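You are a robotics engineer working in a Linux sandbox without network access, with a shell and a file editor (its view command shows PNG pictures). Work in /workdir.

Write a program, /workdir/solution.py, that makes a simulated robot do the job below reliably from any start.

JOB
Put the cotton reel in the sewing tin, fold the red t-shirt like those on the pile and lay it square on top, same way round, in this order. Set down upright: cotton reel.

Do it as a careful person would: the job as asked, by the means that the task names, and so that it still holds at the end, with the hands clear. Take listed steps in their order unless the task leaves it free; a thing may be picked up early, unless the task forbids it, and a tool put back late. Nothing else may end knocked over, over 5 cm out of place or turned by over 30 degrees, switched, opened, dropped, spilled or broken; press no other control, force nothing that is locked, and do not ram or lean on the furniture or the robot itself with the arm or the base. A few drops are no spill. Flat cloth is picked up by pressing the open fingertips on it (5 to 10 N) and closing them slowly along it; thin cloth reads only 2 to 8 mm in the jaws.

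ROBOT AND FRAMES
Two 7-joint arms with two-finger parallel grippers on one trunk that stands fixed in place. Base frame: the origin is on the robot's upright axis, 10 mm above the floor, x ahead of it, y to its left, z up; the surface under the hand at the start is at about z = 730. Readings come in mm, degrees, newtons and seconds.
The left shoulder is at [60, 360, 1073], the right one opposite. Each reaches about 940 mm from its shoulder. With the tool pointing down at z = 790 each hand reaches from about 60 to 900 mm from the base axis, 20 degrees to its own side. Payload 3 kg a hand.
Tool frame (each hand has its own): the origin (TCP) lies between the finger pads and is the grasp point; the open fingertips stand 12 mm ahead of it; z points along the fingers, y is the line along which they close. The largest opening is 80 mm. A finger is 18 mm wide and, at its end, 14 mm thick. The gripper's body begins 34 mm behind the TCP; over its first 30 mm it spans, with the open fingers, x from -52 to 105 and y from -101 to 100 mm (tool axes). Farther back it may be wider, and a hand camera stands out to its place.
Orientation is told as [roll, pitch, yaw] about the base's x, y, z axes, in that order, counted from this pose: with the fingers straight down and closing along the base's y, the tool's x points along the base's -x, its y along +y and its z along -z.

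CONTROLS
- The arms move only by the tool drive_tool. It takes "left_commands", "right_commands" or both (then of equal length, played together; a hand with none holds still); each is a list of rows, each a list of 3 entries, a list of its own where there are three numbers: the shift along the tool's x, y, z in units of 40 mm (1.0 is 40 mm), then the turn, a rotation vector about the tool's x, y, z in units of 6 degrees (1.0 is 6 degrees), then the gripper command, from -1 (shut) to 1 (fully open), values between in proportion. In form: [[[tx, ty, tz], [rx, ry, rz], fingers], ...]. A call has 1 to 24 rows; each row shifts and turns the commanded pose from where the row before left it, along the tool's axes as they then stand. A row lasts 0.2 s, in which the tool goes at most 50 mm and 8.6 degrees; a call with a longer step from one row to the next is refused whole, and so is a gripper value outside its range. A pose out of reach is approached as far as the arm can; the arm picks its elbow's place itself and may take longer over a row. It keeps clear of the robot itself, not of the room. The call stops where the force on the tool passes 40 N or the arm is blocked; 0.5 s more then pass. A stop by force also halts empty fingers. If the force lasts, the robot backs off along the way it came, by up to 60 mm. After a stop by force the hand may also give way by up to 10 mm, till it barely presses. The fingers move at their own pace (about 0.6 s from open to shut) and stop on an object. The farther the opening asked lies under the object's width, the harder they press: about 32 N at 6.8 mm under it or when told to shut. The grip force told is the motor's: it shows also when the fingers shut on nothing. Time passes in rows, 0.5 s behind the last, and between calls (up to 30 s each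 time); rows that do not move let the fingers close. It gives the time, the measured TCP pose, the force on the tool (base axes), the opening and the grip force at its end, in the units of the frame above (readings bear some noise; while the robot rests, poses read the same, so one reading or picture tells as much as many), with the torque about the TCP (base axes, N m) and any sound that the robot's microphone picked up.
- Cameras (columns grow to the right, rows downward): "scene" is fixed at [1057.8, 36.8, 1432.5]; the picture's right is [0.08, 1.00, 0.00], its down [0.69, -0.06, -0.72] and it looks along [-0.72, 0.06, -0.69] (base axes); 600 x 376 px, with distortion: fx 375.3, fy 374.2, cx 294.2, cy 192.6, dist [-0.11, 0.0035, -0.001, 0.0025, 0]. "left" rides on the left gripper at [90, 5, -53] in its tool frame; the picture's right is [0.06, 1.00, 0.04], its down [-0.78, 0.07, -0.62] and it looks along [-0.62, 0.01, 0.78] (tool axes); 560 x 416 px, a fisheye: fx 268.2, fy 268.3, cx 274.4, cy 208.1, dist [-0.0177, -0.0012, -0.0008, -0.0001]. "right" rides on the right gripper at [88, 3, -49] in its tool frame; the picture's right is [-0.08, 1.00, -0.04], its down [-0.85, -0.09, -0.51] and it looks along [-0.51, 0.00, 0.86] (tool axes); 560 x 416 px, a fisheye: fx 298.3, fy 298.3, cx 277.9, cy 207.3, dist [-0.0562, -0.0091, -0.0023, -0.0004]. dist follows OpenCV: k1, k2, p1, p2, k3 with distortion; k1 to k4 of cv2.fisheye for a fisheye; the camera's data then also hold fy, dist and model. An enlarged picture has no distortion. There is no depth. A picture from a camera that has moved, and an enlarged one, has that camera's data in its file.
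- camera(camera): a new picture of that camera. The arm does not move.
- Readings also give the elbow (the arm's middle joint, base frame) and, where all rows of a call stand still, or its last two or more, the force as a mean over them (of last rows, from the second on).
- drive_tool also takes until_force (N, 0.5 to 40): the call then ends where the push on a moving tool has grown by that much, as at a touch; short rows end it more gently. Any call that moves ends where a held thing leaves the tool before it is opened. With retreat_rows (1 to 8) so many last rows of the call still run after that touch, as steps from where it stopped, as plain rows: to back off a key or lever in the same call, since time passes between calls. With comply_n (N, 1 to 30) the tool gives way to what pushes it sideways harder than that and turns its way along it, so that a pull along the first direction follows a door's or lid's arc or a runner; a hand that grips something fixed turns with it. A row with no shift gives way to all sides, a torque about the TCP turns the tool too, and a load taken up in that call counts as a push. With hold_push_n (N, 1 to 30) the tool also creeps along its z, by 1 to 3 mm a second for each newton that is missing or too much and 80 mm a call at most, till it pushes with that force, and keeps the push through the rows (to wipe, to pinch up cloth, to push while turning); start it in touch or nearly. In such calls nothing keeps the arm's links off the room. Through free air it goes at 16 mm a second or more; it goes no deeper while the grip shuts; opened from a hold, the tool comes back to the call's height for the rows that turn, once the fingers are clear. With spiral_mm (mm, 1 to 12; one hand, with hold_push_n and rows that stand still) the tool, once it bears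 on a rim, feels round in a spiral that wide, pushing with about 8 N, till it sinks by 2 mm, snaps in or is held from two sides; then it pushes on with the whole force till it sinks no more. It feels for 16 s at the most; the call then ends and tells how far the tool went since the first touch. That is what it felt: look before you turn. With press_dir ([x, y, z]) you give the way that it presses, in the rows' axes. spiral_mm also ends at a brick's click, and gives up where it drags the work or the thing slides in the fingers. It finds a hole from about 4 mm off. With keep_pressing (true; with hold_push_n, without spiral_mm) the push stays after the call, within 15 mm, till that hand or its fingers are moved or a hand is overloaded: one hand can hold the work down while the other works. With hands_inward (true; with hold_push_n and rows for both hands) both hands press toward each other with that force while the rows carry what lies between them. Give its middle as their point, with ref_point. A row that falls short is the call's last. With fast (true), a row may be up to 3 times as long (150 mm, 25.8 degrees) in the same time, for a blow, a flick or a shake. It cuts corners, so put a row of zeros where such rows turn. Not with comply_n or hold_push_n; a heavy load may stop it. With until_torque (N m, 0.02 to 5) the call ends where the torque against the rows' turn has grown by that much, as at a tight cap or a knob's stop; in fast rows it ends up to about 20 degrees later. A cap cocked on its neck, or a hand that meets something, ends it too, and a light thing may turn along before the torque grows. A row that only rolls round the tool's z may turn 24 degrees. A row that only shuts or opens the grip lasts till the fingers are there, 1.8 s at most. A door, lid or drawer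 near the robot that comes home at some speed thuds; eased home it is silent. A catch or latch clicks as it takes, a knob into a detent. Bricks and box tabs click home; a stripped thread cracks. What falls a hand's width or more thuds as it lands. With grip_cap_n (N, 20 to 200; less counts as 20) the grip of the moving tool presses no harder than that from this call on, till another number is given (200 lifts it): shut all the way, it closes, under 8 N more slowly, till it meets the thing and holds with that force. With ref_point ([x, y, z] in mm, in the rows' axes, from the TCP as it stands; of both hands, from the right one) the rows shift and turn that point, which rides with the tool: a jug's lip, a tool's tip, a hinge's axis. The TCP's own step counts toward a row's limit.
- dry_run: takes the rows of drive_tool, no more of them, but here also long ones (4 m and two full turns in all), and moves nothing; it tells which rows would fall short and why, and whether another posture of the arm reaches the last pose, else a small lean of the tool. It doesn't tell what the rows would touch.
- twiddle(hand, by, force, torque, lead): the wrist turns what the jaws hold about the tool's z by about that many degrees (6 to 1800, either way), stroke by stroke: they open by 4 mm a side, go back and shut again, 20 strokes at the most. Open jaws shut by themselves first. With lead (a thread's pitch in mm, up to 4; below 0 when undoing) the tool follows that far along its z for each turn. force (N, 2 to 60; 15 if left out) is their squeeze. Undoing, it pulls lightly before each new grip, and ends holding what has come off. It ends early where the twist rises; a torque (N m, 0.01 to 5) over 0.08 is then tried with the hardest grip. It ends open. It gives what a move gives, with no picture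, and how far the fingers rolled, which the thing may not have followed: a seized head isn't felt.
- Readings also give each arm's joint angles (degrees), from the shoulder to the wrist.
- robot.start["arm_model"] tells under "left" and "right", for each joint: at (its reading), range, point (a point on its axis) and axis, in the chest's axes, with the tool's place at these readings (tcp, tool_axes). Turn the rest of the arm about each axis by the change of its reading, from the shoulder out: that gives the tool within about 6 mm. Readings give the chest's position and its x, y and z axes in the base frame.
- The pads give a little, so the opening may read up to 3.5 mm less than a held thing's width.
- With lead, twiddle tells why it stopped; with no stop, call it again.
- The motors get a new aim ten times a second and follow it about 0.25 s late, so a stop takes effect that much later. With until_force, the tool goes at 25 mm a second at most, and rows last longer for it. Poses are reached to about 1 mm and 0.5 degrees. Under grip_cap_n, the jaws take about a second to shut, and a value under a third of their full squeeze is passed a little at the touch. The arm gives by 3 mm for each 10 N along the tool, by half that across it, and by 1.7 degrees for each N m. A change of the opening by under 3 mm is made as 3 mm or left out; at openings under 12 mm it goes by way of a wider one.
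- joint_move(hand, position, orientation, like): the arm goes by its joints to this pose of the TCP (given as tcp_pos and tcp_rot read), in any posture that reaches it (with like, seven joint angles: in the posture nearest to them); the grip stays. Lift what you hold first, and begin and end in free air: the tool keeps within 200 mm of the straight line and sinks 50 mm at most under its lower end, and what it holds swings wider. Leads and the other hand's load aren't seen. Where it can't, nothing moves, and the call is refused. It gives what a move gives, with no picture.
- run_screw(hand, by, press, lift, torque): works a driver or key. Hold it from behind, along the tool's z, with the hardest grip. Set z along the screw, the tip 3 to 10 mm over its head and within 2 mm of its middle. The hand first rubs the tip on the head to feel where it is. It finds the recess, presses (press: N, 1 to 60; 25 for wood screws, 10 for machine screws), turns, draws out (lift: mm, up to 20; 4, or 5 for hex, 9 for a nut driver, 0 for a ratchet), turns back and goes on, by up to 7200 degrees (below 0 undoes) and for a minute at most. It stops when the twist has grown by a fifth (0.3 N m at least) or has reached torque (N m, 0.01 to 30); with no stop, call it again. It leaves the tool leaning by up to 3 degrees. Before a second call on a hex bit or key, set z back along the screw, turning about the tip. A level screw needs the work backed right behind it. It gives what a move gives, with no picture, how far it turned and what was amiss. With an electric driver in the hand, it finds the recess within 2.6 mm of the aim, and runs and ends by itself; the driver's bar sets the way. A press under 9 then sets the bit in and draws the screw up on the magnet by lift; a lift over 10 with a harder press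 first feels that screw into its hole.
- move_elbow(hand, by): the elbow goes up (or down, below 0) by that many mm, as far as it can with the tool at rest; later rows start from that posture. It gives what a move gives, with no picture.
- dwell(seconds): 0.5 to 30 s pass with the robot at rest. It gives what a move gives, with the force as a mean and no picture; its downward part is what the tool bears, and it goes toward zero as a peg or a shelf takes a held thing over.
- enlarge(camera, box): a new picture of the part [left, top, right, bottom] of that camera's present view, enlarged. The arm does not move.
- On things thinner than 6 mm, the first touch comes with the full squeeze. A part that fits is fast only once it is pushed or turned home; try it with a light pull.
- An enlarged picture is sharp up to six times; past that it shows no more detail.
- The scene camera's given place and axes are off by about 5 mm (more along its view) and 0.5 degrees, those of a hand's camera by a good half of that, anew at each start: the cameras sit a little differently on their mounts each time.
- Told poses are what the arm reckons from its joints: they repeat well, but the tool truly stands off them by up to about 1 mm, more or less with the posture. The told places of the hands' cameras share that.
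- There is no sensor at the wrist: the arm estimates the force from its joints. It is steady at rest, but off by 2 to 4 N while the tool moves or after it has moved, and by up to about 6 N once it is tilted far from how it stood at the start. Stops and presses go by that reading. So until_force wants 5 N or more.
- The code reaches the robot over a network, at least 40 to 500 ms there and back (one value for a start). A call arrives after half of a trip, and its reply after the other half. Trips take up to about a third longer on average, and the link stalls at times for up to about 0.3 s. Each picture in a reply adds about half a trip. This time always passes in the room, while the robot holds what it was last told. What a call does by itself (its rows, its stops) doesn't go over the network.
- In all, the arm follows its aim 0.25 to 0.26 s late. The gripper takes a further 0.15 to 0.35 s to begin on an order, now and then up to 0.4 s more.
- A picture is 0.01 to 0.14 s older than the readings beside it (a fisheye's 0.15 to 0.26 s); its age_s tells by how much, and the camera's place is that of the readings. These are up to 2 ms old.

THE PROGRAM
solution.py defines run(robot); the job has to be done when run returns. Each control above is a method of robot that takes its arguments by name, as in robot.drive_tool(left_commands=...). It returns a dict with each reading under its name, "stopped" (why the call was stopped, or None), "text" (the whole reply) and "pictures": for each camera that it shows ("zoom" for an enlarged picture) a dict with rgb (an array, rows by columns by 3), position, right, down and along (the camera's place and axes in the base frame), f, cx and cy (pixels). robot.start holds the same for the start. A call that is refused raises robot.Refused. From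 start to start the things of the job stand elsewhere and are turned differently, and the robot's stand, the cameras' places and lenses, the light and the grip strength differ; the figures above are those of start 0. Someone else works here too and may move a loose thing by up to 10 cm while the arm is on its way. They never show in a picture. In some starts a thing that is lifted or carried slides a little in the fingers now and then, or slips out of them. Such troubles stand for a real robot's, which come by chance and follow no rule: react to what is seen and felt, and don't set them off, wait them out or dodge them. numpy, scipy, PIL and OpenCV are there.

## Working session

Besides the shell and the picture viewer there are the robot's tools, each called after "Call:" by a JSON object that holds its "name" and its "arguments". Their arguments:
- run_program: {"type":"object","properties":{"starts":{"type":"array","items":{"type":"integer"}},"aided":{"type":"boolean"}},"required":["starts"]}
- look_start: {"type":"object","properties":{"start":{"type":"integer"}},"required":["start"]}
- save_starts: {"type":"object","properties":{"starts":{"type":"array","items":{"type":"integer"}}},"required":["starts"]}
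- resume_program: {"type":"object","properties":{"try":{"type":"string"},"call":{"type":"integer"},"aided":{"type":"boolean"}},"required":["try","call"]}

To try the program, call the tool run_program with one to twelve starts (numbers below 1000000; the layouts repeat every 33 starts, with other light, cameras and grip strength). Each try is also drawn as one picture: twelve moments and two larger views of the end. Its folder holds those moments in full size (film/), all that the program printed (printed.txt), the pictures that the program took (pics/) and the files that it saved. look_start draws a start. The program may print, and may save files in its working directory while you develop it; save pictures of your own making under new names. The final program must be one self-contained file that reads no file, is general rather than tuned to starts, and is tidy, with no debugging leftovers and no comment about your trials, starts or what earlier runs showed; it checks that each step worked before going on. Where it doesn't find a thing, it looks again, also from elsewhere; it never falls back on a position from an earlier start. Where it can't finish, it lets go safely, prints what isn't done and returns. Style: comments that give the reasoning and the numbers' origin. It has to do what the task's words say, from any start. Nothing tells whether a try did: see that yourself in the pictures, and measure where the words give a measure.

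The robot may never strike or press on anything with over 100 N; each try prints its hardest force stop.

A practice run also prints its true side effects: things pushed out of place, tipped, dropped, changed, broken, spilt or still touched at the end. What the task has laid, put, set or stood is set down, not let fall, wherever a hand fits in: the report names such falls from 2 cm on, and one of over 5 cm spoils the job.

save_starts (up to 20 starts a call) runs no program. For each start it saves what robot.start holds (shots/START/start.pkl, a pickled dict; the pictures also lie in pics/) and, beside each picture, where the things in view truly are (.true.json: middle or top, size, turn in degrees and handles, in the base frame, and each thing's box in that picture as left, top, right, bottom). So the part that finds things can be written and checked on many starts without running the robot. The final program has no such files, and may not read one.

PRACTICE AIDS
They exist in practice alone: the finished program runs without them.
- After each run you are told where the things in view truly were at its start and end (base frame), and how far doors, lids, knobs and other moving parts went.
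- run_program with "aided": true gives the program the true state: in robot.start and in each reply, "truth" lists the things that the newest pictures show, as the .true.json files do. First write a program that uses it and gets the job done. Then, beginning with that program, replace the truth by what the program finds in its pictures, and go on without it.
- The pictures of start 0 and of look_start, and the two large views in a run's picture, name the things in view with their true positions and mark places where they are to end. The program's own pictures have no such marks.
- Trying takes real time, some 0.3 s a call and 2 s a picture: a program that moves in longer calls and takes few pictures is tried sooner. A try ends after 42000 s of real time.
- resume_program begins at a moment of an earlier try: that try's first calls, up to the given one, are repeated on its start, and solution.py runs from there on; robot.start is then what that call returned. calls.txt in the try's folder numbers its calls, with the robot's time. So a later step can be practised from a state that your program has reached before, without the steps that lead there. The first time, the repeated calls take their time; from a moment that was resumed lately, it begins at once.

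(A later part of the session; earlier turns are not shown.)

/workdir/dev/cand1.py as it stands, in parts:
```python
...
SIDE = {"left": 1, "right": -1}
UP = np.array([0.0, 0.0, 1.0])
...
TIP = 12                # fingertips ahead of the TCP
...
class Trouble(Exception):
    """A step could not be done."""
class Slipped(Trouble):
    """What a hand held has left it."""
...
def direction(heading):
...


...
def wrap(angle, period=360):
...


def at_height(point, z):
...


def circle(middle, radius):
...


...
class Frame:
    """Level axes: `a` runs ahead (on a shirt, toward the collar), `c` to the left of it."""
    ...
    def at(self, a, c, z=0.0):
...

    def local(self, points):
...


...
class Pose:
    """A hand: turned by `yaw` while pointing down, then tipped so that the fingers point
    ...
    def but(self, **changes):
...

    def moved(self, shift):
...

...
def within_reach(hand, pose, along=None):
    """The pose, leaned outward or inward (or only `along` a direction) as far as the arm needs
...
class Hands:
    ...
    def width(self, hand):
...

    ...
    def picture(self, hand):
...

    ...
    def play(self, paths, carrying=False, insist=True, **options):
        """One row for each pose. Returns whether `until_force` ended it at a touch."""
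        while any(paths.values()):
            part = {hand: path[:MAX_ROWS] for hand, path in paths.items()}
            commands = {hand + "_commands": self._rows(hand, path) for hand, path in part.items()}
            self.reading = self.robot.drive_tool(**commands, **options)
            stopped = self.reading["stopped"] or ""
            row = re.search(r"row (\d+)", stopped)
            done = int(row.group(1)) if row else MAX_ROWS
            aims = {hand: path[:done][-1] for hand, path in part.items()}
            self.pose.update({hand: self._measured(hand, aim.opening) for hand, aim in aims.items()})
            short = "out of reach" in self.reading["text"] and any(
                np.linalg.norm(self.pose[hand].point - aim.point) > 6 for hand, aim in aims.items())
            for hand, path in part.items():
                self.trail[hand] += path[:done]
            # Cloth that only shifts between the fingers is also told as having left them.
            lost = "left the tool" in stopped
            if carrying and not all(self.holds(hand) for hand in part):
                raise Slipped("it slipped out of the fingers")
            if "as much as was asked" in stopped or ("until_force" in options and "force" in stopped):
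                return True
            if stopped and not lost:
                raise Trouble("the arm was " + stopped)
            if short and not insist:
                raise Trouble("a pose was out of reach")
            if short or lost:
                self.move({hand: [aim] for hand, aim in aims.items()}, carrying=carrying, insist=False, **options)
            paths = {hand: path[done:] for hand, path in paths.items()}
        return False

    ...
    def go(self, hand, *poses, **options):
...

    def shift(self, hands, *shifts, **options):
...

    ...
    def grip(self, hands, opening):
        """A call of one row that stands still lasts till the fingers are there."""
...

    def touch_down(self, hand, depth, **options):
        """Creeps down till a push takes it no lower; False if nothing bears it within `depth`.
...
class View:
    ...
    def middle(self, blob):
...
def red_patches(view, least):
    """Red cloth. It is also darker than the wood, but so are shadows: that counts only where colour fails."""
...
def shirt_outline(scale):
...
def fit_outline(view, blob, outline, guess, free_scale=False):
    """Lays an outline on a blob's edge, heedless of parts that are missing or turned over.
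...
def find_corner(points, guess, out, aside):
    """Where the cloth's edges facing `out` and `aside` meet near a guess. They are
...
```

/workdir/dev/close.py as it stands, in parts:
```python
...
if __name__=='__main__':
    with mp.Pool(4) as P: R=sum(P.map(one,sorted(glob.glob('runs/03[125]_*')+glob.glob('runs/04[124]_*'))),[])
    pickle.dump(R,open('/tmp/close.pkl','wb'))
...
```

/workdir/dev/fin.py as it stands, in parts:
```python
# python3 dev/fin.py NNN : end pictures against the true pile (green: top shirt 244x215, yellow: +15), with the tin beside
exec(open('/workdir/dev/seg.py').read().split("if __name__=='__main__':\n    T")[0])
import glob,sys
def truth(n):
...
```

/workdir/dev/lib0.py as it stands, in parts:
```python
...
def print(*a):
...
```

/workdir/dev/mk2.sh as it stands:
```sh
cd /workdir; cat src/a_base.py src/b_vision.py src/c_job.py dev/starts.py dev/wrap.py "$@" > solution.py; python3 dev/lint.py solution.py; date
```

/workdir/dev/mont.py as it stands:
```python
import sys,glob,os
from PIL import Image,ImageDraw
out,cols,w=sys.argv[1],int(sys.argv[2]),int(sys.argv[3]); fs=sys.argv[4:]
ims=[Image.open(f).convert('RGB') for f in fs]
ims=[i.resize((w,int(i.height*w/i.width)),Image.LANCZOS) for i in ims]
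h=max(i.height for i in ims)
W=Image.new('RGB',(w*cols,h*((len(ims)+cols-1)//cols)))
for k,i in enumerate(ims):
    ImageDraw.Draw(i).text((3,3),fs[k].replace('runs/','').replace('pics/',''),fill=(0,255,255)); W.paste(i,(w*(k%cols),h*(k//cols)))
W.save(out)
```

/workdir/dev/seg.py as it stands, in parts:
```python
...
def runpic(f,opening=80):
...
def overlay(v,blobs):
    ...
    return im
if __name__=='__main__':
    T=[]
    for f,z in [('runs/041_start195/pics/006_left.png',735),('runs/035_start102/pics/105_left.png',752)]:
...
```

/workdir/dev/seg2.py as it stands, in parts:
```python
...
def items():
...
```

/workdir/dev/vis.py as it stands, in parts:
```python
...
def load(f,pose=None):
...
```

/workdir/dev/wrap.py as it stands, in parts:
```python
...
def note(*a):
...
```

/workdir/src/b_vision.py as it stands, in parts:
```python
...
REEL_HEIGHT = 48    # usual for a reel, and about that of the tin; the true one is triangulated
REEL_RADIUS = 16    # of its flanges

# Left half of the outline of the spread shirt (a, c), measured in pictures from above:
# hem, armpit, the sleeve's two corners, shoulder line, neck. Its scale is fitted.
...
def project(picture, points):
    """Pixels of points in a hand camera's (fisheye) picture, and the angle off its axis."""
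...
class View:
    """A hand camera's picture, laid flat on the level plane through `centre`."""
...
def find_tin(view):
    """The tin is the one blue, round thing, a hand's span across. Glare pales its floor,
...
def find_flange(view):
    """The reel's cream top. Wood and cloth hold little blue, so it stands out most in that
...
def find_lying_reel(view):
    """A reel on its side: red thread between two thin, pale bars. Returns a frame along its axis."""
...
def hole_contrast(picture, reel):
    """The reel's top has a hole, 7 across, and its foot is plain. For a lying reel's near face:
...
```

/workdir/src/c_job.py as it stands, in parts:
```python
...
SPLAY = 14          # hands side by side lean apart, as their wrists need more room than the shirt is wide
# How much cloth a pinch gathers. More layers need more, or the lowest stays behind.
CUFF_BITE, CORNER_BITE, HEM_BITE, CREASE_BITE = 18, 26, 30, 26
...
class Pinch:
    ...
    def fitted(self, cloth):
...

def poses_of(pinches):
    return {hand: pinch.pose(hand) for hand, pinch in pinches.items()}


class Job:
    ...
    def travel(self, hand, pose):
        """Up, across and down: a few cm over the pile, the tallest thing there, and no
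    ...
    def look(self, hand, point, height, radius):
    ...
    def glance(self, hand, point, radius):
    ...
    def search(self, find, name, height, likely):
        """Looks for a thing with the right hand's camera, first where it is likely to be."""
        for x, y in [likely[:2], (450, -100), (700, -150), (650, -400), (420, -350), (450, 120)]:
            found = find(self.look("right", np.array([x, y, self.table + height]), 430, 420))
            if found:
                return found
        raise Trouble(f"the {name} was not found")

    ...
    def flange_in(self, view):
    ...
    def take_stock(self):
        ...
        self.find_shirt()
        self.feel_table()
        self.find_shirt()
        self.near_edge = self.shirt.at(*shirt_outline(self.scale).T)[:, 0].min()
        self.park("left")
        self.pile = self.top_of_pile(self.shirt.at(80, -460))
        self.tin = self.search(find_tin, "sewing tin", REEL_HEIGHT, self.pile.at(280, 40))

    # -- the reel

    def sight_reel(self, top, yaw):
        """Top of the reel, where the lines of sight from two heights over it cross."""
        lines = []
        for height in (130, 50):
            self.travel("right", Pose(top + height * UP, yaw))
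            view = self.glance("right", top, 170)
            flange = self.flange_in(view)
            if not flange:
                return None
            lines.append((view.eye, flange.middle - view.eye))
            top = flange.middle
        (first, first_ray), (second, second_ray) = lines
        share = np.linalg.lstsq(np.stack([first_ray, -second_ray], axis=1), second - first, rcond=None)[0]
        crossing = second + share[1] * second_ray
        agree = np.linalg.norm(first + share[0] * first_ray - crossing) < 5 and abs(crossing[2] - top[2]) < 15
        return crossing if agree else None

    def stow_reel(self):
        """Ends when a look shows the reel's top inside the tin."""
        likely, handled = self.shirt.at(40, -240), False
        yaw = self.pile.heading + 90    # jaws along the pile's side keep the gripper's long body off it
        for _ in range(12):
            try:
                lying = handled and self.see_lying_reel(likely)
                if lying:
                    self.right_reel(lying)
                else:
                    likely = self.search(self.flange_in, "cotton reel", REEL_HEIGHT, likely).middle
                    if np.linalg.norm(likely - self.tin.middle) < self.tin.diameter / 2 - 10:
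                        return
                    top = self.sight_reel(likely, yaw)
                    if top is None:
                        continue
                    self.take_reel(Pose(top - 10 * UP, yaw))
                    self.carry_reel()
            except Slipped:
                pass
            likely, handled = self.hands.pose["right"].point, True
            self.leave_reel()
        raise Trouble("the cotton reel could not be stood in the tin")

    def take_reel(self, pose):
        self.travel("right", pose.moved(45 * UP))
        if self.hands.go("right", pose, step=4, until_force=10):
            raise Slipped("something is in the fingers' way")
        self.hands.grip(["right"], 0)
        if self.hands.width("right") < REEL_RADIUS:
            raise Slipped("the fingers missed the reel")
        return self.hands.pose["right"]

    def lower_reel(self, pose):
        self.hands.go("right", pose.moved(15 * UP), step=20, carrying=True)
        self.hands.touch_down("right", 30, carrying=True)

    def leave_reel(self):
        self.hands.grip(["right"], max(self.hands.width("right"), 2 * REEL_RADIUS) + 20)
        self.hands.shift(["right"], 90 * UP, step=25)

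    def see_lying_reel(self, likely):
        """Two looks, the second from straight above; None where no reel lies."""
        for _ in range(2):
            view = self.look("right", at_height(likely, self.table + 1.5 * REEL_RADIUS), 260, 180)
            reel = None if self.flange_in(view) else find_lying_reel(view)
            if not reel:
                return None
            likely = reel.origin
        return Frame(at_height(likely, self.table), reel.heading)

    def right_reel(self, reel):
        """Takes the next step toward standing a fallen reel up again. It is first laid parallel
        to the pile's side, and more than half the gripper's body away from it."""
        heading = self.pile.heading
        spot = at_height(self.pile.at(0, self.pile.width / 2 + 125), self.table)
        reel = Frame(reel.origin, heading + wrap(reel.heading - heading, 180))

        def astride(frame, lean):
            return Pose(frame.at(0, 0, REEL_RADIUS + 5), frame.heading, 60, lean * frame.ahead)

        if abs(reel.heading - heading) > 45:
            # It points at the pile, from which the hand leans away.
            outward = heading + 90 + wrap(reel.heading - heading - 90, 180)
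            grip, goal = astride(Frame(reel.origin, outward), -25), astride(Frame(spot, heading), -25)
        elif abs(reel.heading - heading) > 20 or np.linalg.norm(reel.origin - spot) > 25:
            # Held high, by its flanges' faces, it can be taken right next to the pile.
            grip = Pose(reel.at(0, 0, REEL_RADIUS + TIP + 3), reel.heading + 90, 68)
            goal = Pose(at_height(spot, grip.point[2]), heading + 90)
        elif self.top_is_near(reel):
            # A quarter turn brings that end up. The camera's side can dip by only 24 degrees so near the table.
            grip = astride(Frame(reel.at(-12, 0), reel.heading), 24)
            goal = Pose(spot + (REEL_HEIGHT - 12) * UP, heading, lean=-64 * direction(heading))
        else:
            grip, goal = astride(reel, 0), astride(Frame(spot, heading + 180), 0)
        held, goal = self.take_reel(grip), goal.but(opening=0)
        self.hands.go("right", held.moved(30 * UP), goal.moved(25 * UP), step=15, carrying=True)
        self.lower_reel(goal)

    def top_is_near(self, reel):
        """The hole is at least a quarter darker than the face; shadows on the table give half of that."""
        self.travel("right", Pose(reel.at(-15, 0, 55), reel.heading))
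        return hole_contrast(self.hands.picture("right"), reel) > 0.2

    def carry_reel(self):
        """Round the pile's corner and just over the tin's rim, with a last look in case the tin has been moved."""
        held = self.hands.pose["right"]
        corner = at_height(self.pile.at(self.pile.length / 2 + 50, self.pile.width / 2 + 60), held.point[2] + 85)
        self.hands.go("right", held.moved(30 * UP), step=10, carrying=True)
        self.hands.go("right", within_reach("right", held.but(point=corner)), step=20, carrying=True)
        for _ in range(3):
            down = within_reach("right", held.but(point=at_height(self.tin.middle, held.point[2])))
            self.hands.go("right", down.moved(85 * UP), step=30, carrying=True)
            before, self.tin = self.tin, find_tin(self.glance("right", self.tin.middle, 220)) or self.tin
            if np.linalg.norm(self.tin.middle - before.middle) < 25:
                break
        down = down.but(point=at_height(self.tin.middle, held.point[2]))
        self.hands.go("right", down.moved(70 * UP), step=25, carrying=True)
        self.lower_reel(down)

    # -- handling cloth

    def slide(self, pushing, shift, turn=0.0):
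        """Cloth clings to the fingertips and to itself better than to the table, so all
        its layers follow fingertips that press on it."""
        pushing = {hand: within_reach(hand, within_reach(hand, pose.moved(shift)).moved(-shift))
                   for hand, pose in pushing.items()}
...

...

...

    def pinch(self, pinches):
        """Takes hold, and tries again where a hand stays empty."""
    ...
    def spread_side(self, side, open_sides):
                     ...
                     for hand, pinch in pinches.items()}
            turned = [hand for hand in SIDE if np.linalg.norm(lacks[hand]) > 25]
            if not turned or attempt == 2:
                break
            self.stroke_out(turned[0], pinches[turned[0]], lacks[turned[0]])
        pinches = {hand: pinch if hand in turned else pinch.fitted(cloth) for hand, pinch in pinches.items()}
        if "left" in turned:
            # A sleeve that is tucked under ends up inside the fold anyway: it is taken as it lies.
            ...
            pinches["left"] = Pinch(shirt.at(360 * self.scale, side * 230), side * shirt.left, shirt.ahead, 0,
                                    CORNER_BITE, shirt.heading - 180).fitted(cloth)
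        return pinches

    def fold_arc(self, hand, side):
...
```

View /tmp/a.png

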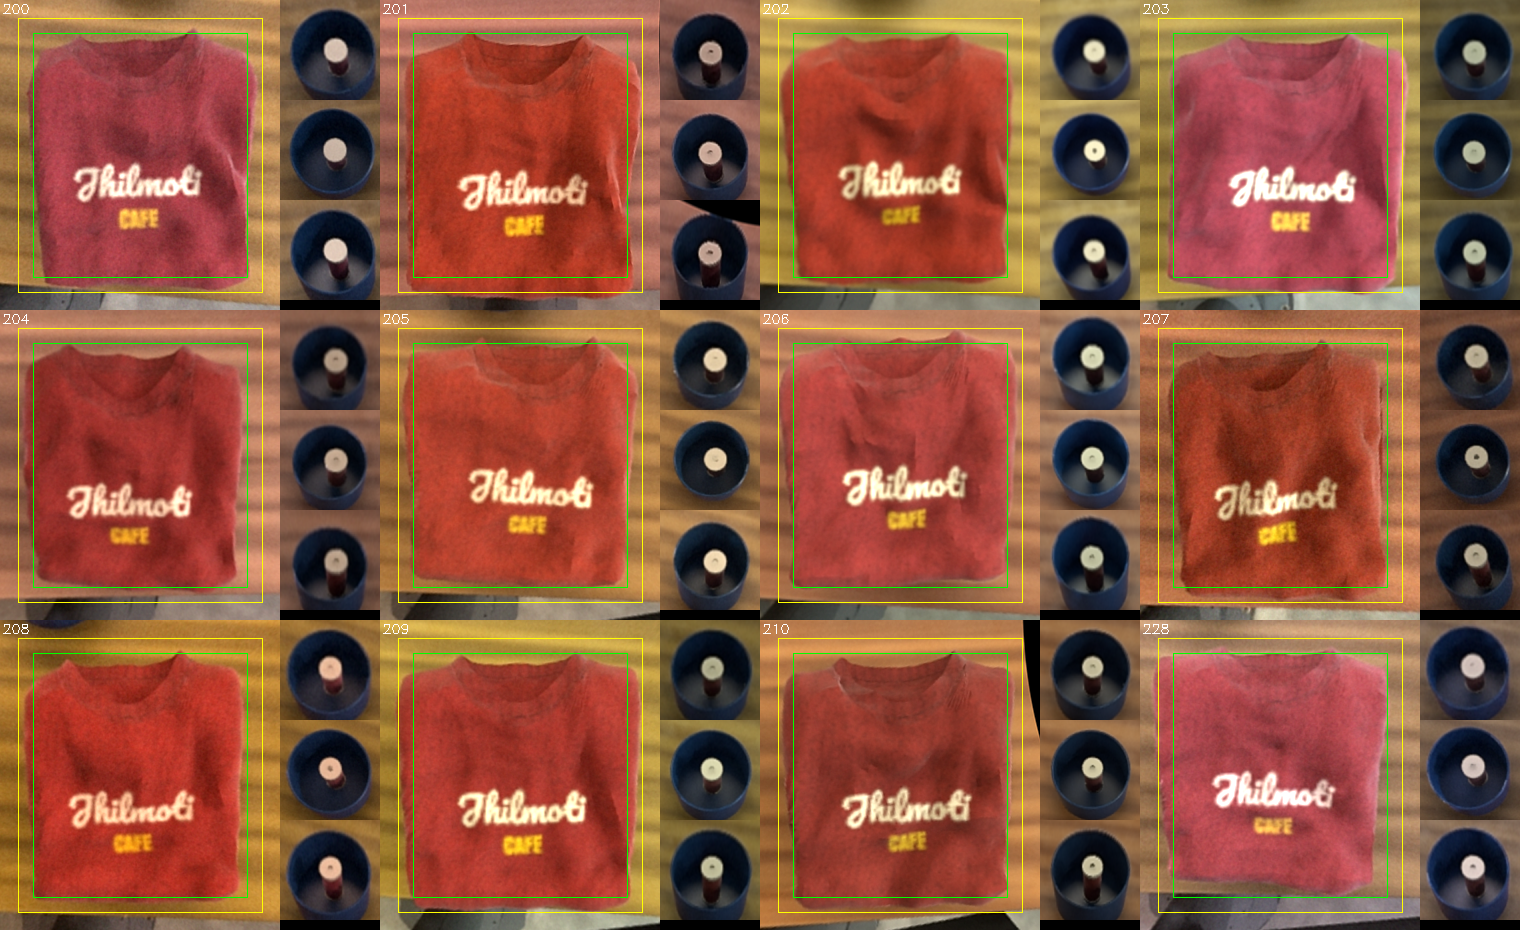

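```bash
cd /workdir; d=runs/047_start200; ls $d/pics | grep right.png | head -16 | tr '\n' ' '; python3 dev/mont.py /tmp/a.png 5 300 $(ls $d/pics/*_right.png | sed -n 7,16p); awk '{print $1,$2,$4}' $d/calls.txt | sed -n 44,80p | tr '\n' ';' | sed 's/drive_tool/d/g'
```

```text
000_right.png 027_right.png 032_right.png 037_right.png 042_right.png 046_right.png 049_right.png 053_right.png 067_right.png 070_right.png 074_right.png 078_right.png 088_right.png 100_right.png 104_right.png 117_right.png 44 78.8 d;45 80.5 d;46 81.8 d;47 84.1 d;48 85.5 d;49 87.0 d;50 88.5 d;51 90.7 d;52 91.9 dwell;53 92.1 camera;54 94.5 d;55 95.6 dwell;56 95.8 camera;57 98.2 d;58 99.3 dwell;59 99.5 camera;60 101.3 d;61 102.5 dwell;62 102.6 camera;63 104.4 d;64 107.5 d;65 109.2 d;66 110.4 d;67 112.3 d;68 114.4 d;69 115.6 dwell;70 115.7 camera;71 116.8 d;72 118.0 d;73 120.3 d;74 122.6 d;75 124.3 d;76 125.8 d;77 128.2 d;78 129.2 joint_move;79 130.3 dwell;80 130.5 camera;
```

View /tmp/a.png

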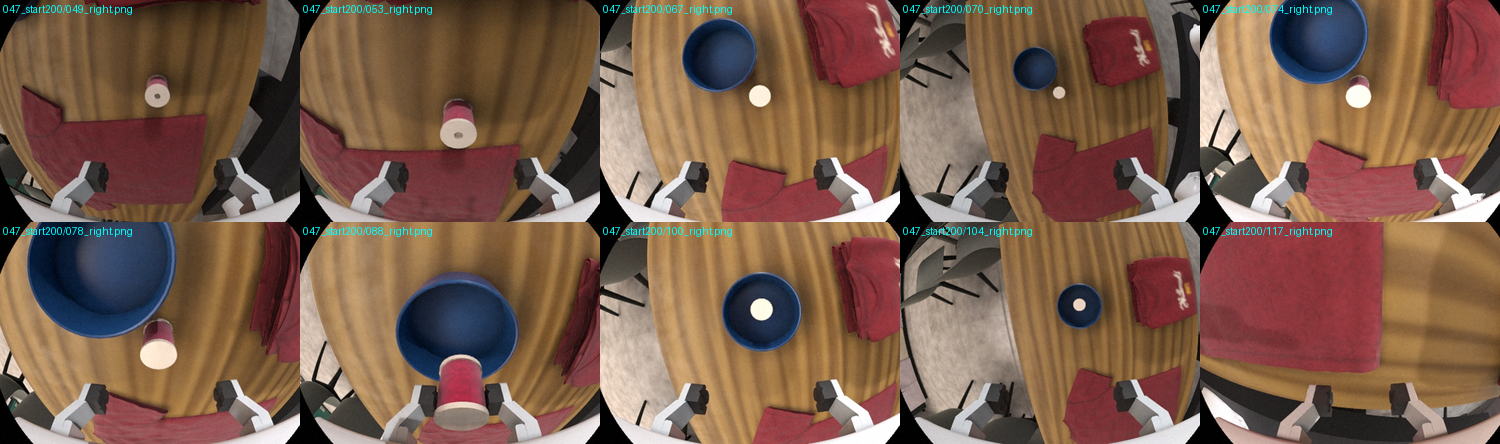

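```bash
cd /workdir; cat > /tmp/e.py <<'EOF'
import sys; sys.path.insert(0,'/workdir/dev'); from ed import *
fn('src/b_vision.py','hole_contrast','''def hole_contrast(picture, middle, axes, doubt):
    """The reel's top has a hole, 7 across, and its foot is plain. For the face that two axes span: by how
    much (log) a spot within `doubt` of its middle is darker than all of a ring round that spot."""
    brightness = np.log(cv2.GaussianBlur(np.asarray(picture["rgb"], np.float32).mean(axis=2), (0, 0), 1.5) + 4)
    spots = middle + np.mgrid[-doubt:doubt + 1, -doubt:doubt + 1].reshape(2, -1).T @ axes

    def sample(points):
        column, row, _ = project(picture, points)
        return ndimage.map_coordinates(brightness, [row, column], order=1, mode="nearest")

    ring = [sample(spots + offset) for offset in circle(0, 5.5)[:, :2] @ axes]
    return np.max(np.min(ring, axis=0) - sample(spots))
''')
EOF
python3 /tmp/e.py; cat > dev/hole2.py <<'EOF'
exec(open('/workdir/dev/seg.py').read().split("if __name__=='__main__':\n    T")[0])
import glob,re
R=[]
for d in sorted(glob.glob('runs/03[125]_*')+glob.glob('runs/04[12467]_*')):
    fs=sorted(glob.glob(d+'/pics/*_right.png'))[:30]; P=[runpic(f) for f in fs]
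    for f,p0,p in zip(fs[1:],P,P[1:]):
        q=p['pose']
        if abs(p0['pose'].point[2]-q.point[2]-80)<6 and np.linalg.norm(q.lean)<15 and np.linalg.norm(p0['pose'].lean)<15 and q.point[2]<870:
            fl=find_flange(View(p,q.point-50*UP,170,1.0))
            if fl: R.append((hole_contrast(p,fl.middle,np.eye(3)[:2],5),f))
R.sort(); print(len(R)); print(*['%.2f %s'%(x,f[5:-10].replace('/pics','')) for x,f in R[:14]],sep='\n'); print(np.median([r[0] for r in R]))
EOF
python3 dev/hole2.py; d=runs/047_start210; grep -i stop $d/calls.txt; python3 dev/mont.py /tmp/a.png 8 190 $(ls $d/pics/*.png | sed -n 15,54p)
```

```text
109
-0.00 042_start144/132
-0.00 041_start168/076
0.00 047_start200/078
0.28 035_start140/049
0.31 044_start173/171
0.37 044_start134/151
0.37 047_start200/053
0.38 042_start168/052
0.38 047_start205/049
0.38 044_start195/146
0.39 047_start204/049
0.40 046_start165/050
0.43 042_start102/050
0.44 044_start195/050
0.6325946
```

View /tmp/a.png

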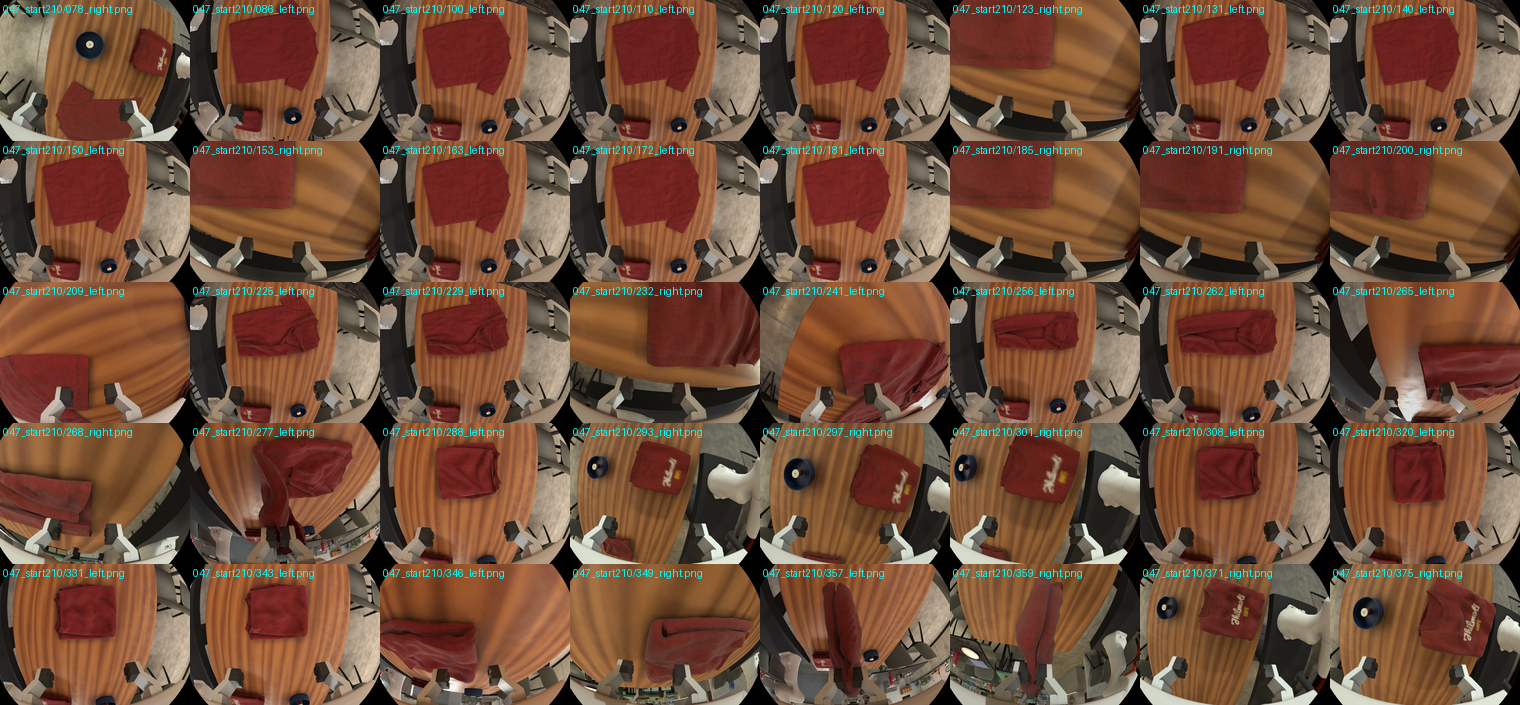

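```bash
cd /workdir; cat > /tmp/t.py <<'EOF'
exec(open('/workdir/dev/seg.py').read().split("if __name__=='__main__':\n    T")[0])
import glob
T=[]; d='runs/047_start210/pics/'; L=sorted(glob.glob(d+'*_left.png'))
for f in L[1:7]:
    p=runpic(f); v=View(p,at_height(p['position'],737),460,1.84); b=red_patches(v,15000)
    fits=[fit_outline(v,b[0],shirt_outline(1),Frame(v.middle(b[0])-250*direction(h),h),True) for h in(0,)]
    F,s,sh=fits[0]; print(f[-12:],np.array(p['position']).round(),F.origin.round(),round(F.heading,1),round(s,3),round(sh,2),F.at(0,-181*s).round())
    T.append(cv2.resize(overlay(v,b),(250,250),interpolation=cv2.INTER_AREA))
for n in (123,153,185,191,200):
    p=runpic(d+'%d_right.png'%n,42); print(n,p['pose'].point.round())
Image.fromarray(np.concatenate(T,1)).save('/tmp/a.png')
EOF
python3 /tmp/t.py; awk '{print $1,$2,$4}' runs/047_start210/calls.txt | sed -n 1,26p | tr '\n' ';' | sed 's/drive_tool/d/g'
```

```text
006_left.png [ 558.   99. 1301.] [361.  47. 737.] 3.4 1.009 0.98 [ 372. -135.  737.]
019_left.png [ 557.   98. 1294.] [362.  47. 737.] 3.4 1.009 0.97 [ 373. -135.  737.]
086_left.png [ 607.   67. 1274.] [361.  47. 737.] 3.2 1.01 0.99 [ 371. -135.  737.]
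100_left.png [ 576.  174. 1274.] [347. 130. 737.] 5.1 0.992 0.8 [363. -49. 737.]
110_left.png [ 580.  153. 1275.] [346. 131. 737.] 4.8 0.991 0.8 [361. -48. 737.]
120_left.png [ 580.  153. 1275.] [346. 131. 737.] 4.8 0.992 0.81 [361. -48. 737.]
123 [360. -37. 795.]
153 [360. -36. 797.]
185 [359. -38. 795.]
191 [363. -36. 792.]
200 [368. -33. 792.]
1 4.0 d;2 8.0 d;3 9.8 joint_move;4 10.9 dwell;5 11.0 camera;6 14.4 d;7 16.6 d;8 18.8 d;9 20.9 d;10 23.1 d;11 25.4 d;12 26.8 d;13 30.3 d;14 31.4 dwell;15 31.5 camera;16 35.7 d;17 37.2 joint_move;18 40.0 d;19 41.0 joint_move;20 42.2 dwell;21 42.2 camera;22 44.0 d;23 44.8 joint_move;24 45.9 dwell;25 46.0 camera;26 48.2 d;
```

View /tmp/a.png

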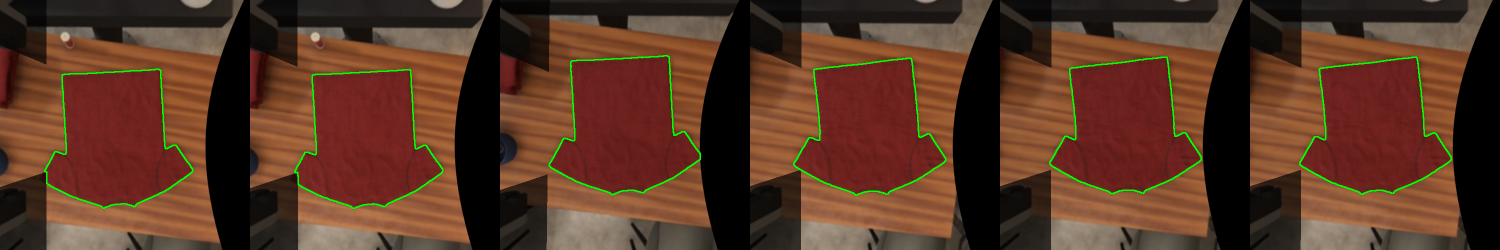

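```bash
cd /workdir; grep -H stroke_out runs/0[34]*/log.txt | sed -E 's/runs\/([0-9]+)_start([0-9]+)\/log.txt:[^ ]+ [^ ]+ stroke_out/\1 \2/' | awk '{print $1,$2,"L"$2%33,$3,$4,$5,$6,$7}' | tr '\n' ';'; cat > /tmp/t.py <<'EOF'
exec(open('/workdir/dev/seg.py').read().split("if __name__=='__main__':\n    T")[0])
p=runpic('runs/047_start210/pics/120_left.png'); v=View(p,at_height(p['position'],737),460,1.84); C=v.points[red_patches(v,15000)[0]]
c=find_corner(C,np.array([361,-50,737.]),direction(-85),direction(185)); print(c,np.linalg.norm(C-c,axis=1).min())
for i in range(1000,1033):
    t=[t for t in json.load(open(f'shots/{i}/pics/000_scene.true.json'))['things'] if t['name']=='red t-shirt'][0]; z=np.array(t['own_corners'])[:,2]
    if np.ptp(z)>3: print(i%33,z-z.min(),end='; ')
EOF
python3 /tmp/t.py
```

```text
031 77 L11 left [ 8. -68. 0.];031 87 L21 right [-95. -47. 0.] ;032 110 L11 left [ 14. -68. 0.];032 116 L17 left [19. 83. 0.] ;035 155 L23 right [-27. 0. 0.] ;041 182 L17 left [15. 83. 0.] ;042 182 L17 left [17. 82. 0.] ;044 182 L17 left [25. 80. 0.] ;[369.68967274 -52.63365305 737.        ] 2.3485327261196707
11 [ 0.  0.  0. 31.]; 17 [ 0.  0. 23.  0.]; 21 [15.  1.  0.  0.]; 
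```

```bash
cd /workdir; cat > /tmp/e.py <<'EOF'
import sys; sys.path.insert(0,'/workdir/dev'); from ed import *
s=open('src/c_job.py').read()
i=s.index('    # -- the reel\n'); j=s.index('    # -- handling cloth\n')
s=s[:i]+'''    # -- the reel

    def stow_reel(self):
        """Looks, takes the step that is due and looks again, till the reel stands upright in the tin."""
        likely, handled, upright = self.shirt.at(40, -240), False, False
        yaw = self.pile.heading + 90    # jaws along the pile's side keep the gripper's long body off it
        for _ in range(16):             # standing it up after a fall takes up to four steps
            reel = self.find_reel(likely, handled)
            try:
                if isinstance(reel, Frame):
                    upright = self.right_reel(reel)
                elif upright and self.in_tin(reel.middle):
                    return
                else:
                    likely = reel.middle
                    top, holed = self.sight_reel(likely, yaw)
                    upright = upright or holed
                    if top is None or (upright and self.in_tin(top)):
                        continue
                    (self.carry_reel if upright else self.tip_reel)(Pose(top - 10 * UP, yaw))
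            except Slipped:
                upright = False
            likely, handled = self.hands.pose["right"].point, True
            self.hands.grip(["right"], max(self.hands.width("right"), 2 * REEL_RADIUS) + 20)
            self.hands.shift(["right"], 90 * UP, step=25)
        raise Trouble("the cotton reel could not be stood in the tin")

    def in_tin(self, point):
        return np.linalg.norm((point - self.tin.middle)[:2]) < self.tin.diameter / 2 - 5

    def find_reel(self, likely, handled):
        """Its upper flange if it stands, a frame along its axis if it lies."""
        with suppress(Trouble):
            return (handled and self.see_lying_reel(likely)) or self.search(self.flange_in, "reel", REEL_HEIGHT, likely)
        for place in [likely, *PLACES]:
            reel = self.see_lying_reel(place)
            if reel:
                return reel
        raise Trouble("the cotton reel was not found")

    def see_lying_reel(self, likely):
        """Two looks, the second from straight above; None where no reel lies."""
        for _ in range(2):
            view = self.look("right", at_height(likely, self.table + 1.5 * REEL_RADIUS), 260, 180)
            reel = None if self.flange_in(view) else find_lying_reel(view)
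            if not reel:
                return None
            likely = reel.origin
        return Frame(at_height(likely, self.table), reel.heading)

    def sight_reel(self, top, yaw):
        """The reel's upper end, where the lines of sight from two heights over it cross (None if they
        don't, as when it has been moved), and whether the hole shows in it."""
        lines = []
        for height in (130, 50):
            self.travel("right", Pose(top + height * UP, yaw))
            view = self.glance("right", top, 170)
            flange = self.flange_in(view)
            if not flange:
                return None, False
            lines.append((view.eye, flange.middle - view.eye))
            top = flange.middle
        (first, first_ray), (second, second_ray) = lines
        share = np.linalg.lstsq(np.stack([first_ray, -second_ray], axis=1), second - first, rcond=None)[0]
        crossing = second + share[1] * second_ray
        agree = np.linalg.norm(first + share[0] * first_ray - crossing) < 5 and abs(crossing[2] - top[2]) < 15
        return crossing if agree else None, hole_contrast(view.picture, top, np.eye(3)[:2], 5) > HOLE_CONTRAST / 2

    def take_reel(self, pose):
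        if self.in_tin(pose.point):
            pose = pose.moved(4 * UP).but(opening=48)   # clear of the tin's floor and wall
        self.travel("right", pose.moved(45 * UP))
        if self.hands.go("right", within_reach("right", pose), step=4, until_force=10):
            raise Slipped("something is in the fingers' way")
        self.hands.grip(["right"], 0)
        if self.hands.width("right") < REEL_RADIUS:
            raise Slipped("the fingers missed the reel")
        return self.hands.pose["right"]

    def lower_reel(self, pose):
        self.hands.go("right", pose.moved(15 * UP), step=20, carrying=True)
        self.hands.touch_down("right", 30, carrying=True)

    def carry_reel(self, grip):
        """Round the pile's corner and just over the tin's rim, with a last look in case the tin has been moved."""
        held = self.take_reel(grip)
        corner = at_height(self.pile.at(self.pile.length / 2 + 50, self.pile.width / 2 + 60), held.point[2] + 85)
        self.hands.go("right", held.moved(self.lift_for(held) * UP), step=10, carrying=True)
        self.hands.go("right", within_reach("right", held.but(point=corner)), step=20, carrying=True)
        for _ in range(3):
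            down = within_reach("right", held.but(point=at_height(self.tin.middle, held.point[2])))
            self.hands.go("right", down.moved(85 * UP), step=30, carrying=True)
            before, self.tin = self.tin, find_tin(self.glance("right", self.tin.middle, 220)) or self.tin
            if np.linalg.norm(self.tin.middle - before.middle) < 25:
                break
        down = down.but(point=at_height(self.tin.middle, held.point[2]))
        self.hands.go("right", down.moved(70 * UP), step=25, carrying=True)
        self.lower_reel(down)

    def lift_for(self, held):
        """Beside the pile the reel is carried low; elsewhere it has to clear the pile and the tin."""
        a, c = self.pile.local(held.point)
        return 30 if a < self.pile.length / 2 and c > self.pile.width / 2 else 80

    # -- standing up a reel that has fallen

    def free_spot(self):
        """Beside the pile, more than half the gripper's body away from it."""
        return Frame(at_height(self.pile.at(0, self.pile.width / 2 + 125), self.table), self.pile.heading)

    def move_reel(self, grip, goal):
        held, goal = self.take_reel(grip), goal.but(opening=0)
        lift = self.lift_for(held) * UP
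        self.hands.go("right", held.moved(lift), goal.moved(lift), step=15, carrying=True)
        self.lower_reel(goal)

    def tip_reel(self, grip):
        """A reel that stands on its head is brought to the free spot, and there laid on its side."""
        spot = self.free_spot()
        if np.hypot(*spot.local(grip.point)) > 25:
            self.move_reel(grip, grip.but(point=at_height(spot.origin, grip.point[2])))
        else:
            self.move_reel(Pose(grip.point, spot.heading, 70, (DIP - 88) * spot.ahead), astride(spot, DIP))

    def right_reel(self, reel):
        """A lying reel is brought to the free spot, turned till its top faces the robot,
        and raised by a quarter turn. Takes the next of these steps; True after the last."""
        spot = self.free_spot()
        askew = wrap(reel.heading - spot.heading, 180)
        reel = Frame(reel.origin, spot.heading + askew)
        if self.in_tin(reel.origin):
            self.move_reel(astride(Frame(reel.origin, spot.heading + askew % 180), 0), astride(spot, 0))
        elif abs(askew) > 45:
            # It points at the pile, from which the hand leans away.
            self.move_reel(astride(Frame(reel.origin, spot.heading + askew % 180), -25), astride(spot, -25))
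        elif abs(askew) > 20 or np.linalg.norm(reel.origin - spot.origin) > 25:
            # Held high, by its flanges' faces, it can be taken right next to the pile.
            self.move_reel(*(Pose(frame.at(0, 0, REEL_RADIUS + TIP + 3), frame.heading + 90, 68)
                             for frame in (reel, spot)))
        elif not self.top_is_near(reel):
            self.move_reel(astride(reel, 0), astride(Frame(spot.origin, spot.heading + 180), 0))
        else:
            self.move_reel(astride(Frame(reel.at(-12, 0), reel.heading), DIP),
                           Pose(spot.at(0, 0, REEL_HEIGHT - 12), spot.heading, lean=(DIP - 88) * spot.ahead))
            return True
        return False

    def top_is_near(self, reel):
        self.travel("right", Pose(reel.at(-15, 0, 55), reel.heading))
        face = reel.at(-REEL_HEIGHT / 2, 0, REEL_RADIUS)
        # It may have rolled a little. Shadows on the table round it give up to half the hole's contrast.
        return hole_contrast(self.hands.picture("right"), face, np.array([reel.left, UP]), 17) > 0.7 * HOLE_CONTRAST

'''+s[j:]
open('src/c_job.py','w').write(s)
sub('src/c_job.py','''        for x, y in [likely[:2], (450, -100), (700, -150), (650, -400), (420, -350), (450, 120)]:
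            found = find(self.look("right", np.array([x, y, self.table + height]), 430, 420))''','''        for place in [likely, *PLACES]:
            found = find(self.look("right", at_height(place, self.table + height), 430, 420))''',
'''# How much cloth''','''DIP = 24            # so far can a hand near the table tip toward its camera's side
# Views from over these places cover what the right hand can reach.
PLACES = (450, -100), (700, -150), (650, -400), (420, -350), (450, 120)
# How much cloth''',
'''def poses_of(''','''def astride(reel, lean):
    """Jaws across the thread of a lying reel, fingertips past its axis."""
    return Pose(reel.at(0, 0, REEL_RADIUS + 5), reel.heading, 60, lean * reel.ahead)


def poses_of(''',
'''            turned = [hand for hand in SIDE if np.linalg.norm(lacks[hand]) > 25]
''','''            turned = [hand for hand in SIDE if np.linalg.norm(lacks[hand]) > 40]     # a slide warps it by up to 30
''',
'''        pinches = {hand: pinch if hand in turned else pinch.fitted(cloth) for hand, pinch in pinches.items()}
''','',
'''shirt.heading - 180).fitted(cloth)
        return pinches
''','''shirt.heading - 180)
        return {hand: pinch.fitted(cloth) for hand, pinch in pinches.items()}
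''')
sub('src/b_vision.py','''REEL_RADIUS = 16    # of its flanges
''','''REEL_RADIUS = 16    # of its flanges
HOLE_CONTRAST = 0.28    # the hole in its top is at least a quarter darker than the flange
''')
EOF
python3 /tmp/e.py; cat > dev/m_reel.py <<'EOF'
# knocks the reel into a random state first: on its head, lying in the tin, lying by the tin
def leave(j): j.hands.grip(['right'],max(j.hands.width('right'),32)+16); j.hands.shift(['right'],90*UP,step=25)
def upset(j,robot,kind,rnd):
    H=j.hands; p=j.search(j.flange_in,'reel',REEL_HEIGHT,j.shirt.at(40,-240)).middle; h=j.pile.heading; S=j.free_spot()
    top,_=j.sight_reel(p,h+90)
    if top is None: raise Slipped('moved')
    g=Pose(top-10*UP,h+90); q=g.but(point=at_height(S.origin,g.point[2])); j.move_reel(g,q); leave(j); j.tip_reel(q); leave(j)
    R=j.see_lying_reel(S.origin); R=Frame(R.origin,h+wrap(R.heading-h,180))
    if kind=='head':
        j.move_reel(astride(R,0),astride(Frame(S.origin,h+180),0)); leave(j); R=j.see_lying_reel(S.origin); R=Frame(R.origin,h+wrap(R.heading-h,180))
        j.move_reel(astride(Frame(R.at(-12,0),R.heading),DIP),Pose(S.at(0,0,36),h,lean=-64*S.ahead)); leave(j)
        top,_=j.sight_reel(S.at(0,0,48),h+90); g=Pose(top-10*UP,h+90); T=j.tin.middle+rnd.choice([15,95])*direction(rnd.uniform(90,140)); goal=g.but(point=at_height(T,g.point[2]))
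    else:
        g=astride(R,0); T=j.tin.middle+(rnd.uniform(0,18) if kind=='in' else rnd.uniform(115,130))*direction(rnd.uniform(90,140)); goal=astride(Frame(at_height(T,j.table+4),rnd.uniform(0,180)),0)
    held=j.take_reel(g); goal=within_reach('right',goal.but(opening=0)); H.go('right',held.moved(85*UP),goal.moved(85*UP),step=25,carrying=True); j.lower_reel(goal); leave(j)
def whole(robot):
    j=Job(robot); j.take_stock(); rnd=random.Random(j.table); kind=rnd.choice(['head','in','by']); note('KIND',kind)
    try: upset(j,robot,kind,rnd)
    except Slipped: leave(j)
    note('----- tilt',robot.truth['cotton reel']['tilt'])
    j.stow_reel(); note('REEL',robot.truth['cotton reel']['tilt']); print('Done')
_hc=hole_contrast
def hole_contrast(*a):
    x=_hc(*a); note('hole_contrast %d %.2f'%(a[-1],x)); return x
EOF
bash dev/mk2.sh dev/m_reel.py
```

```text
UNUSED STARTS
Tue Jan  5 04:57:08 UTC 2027
```

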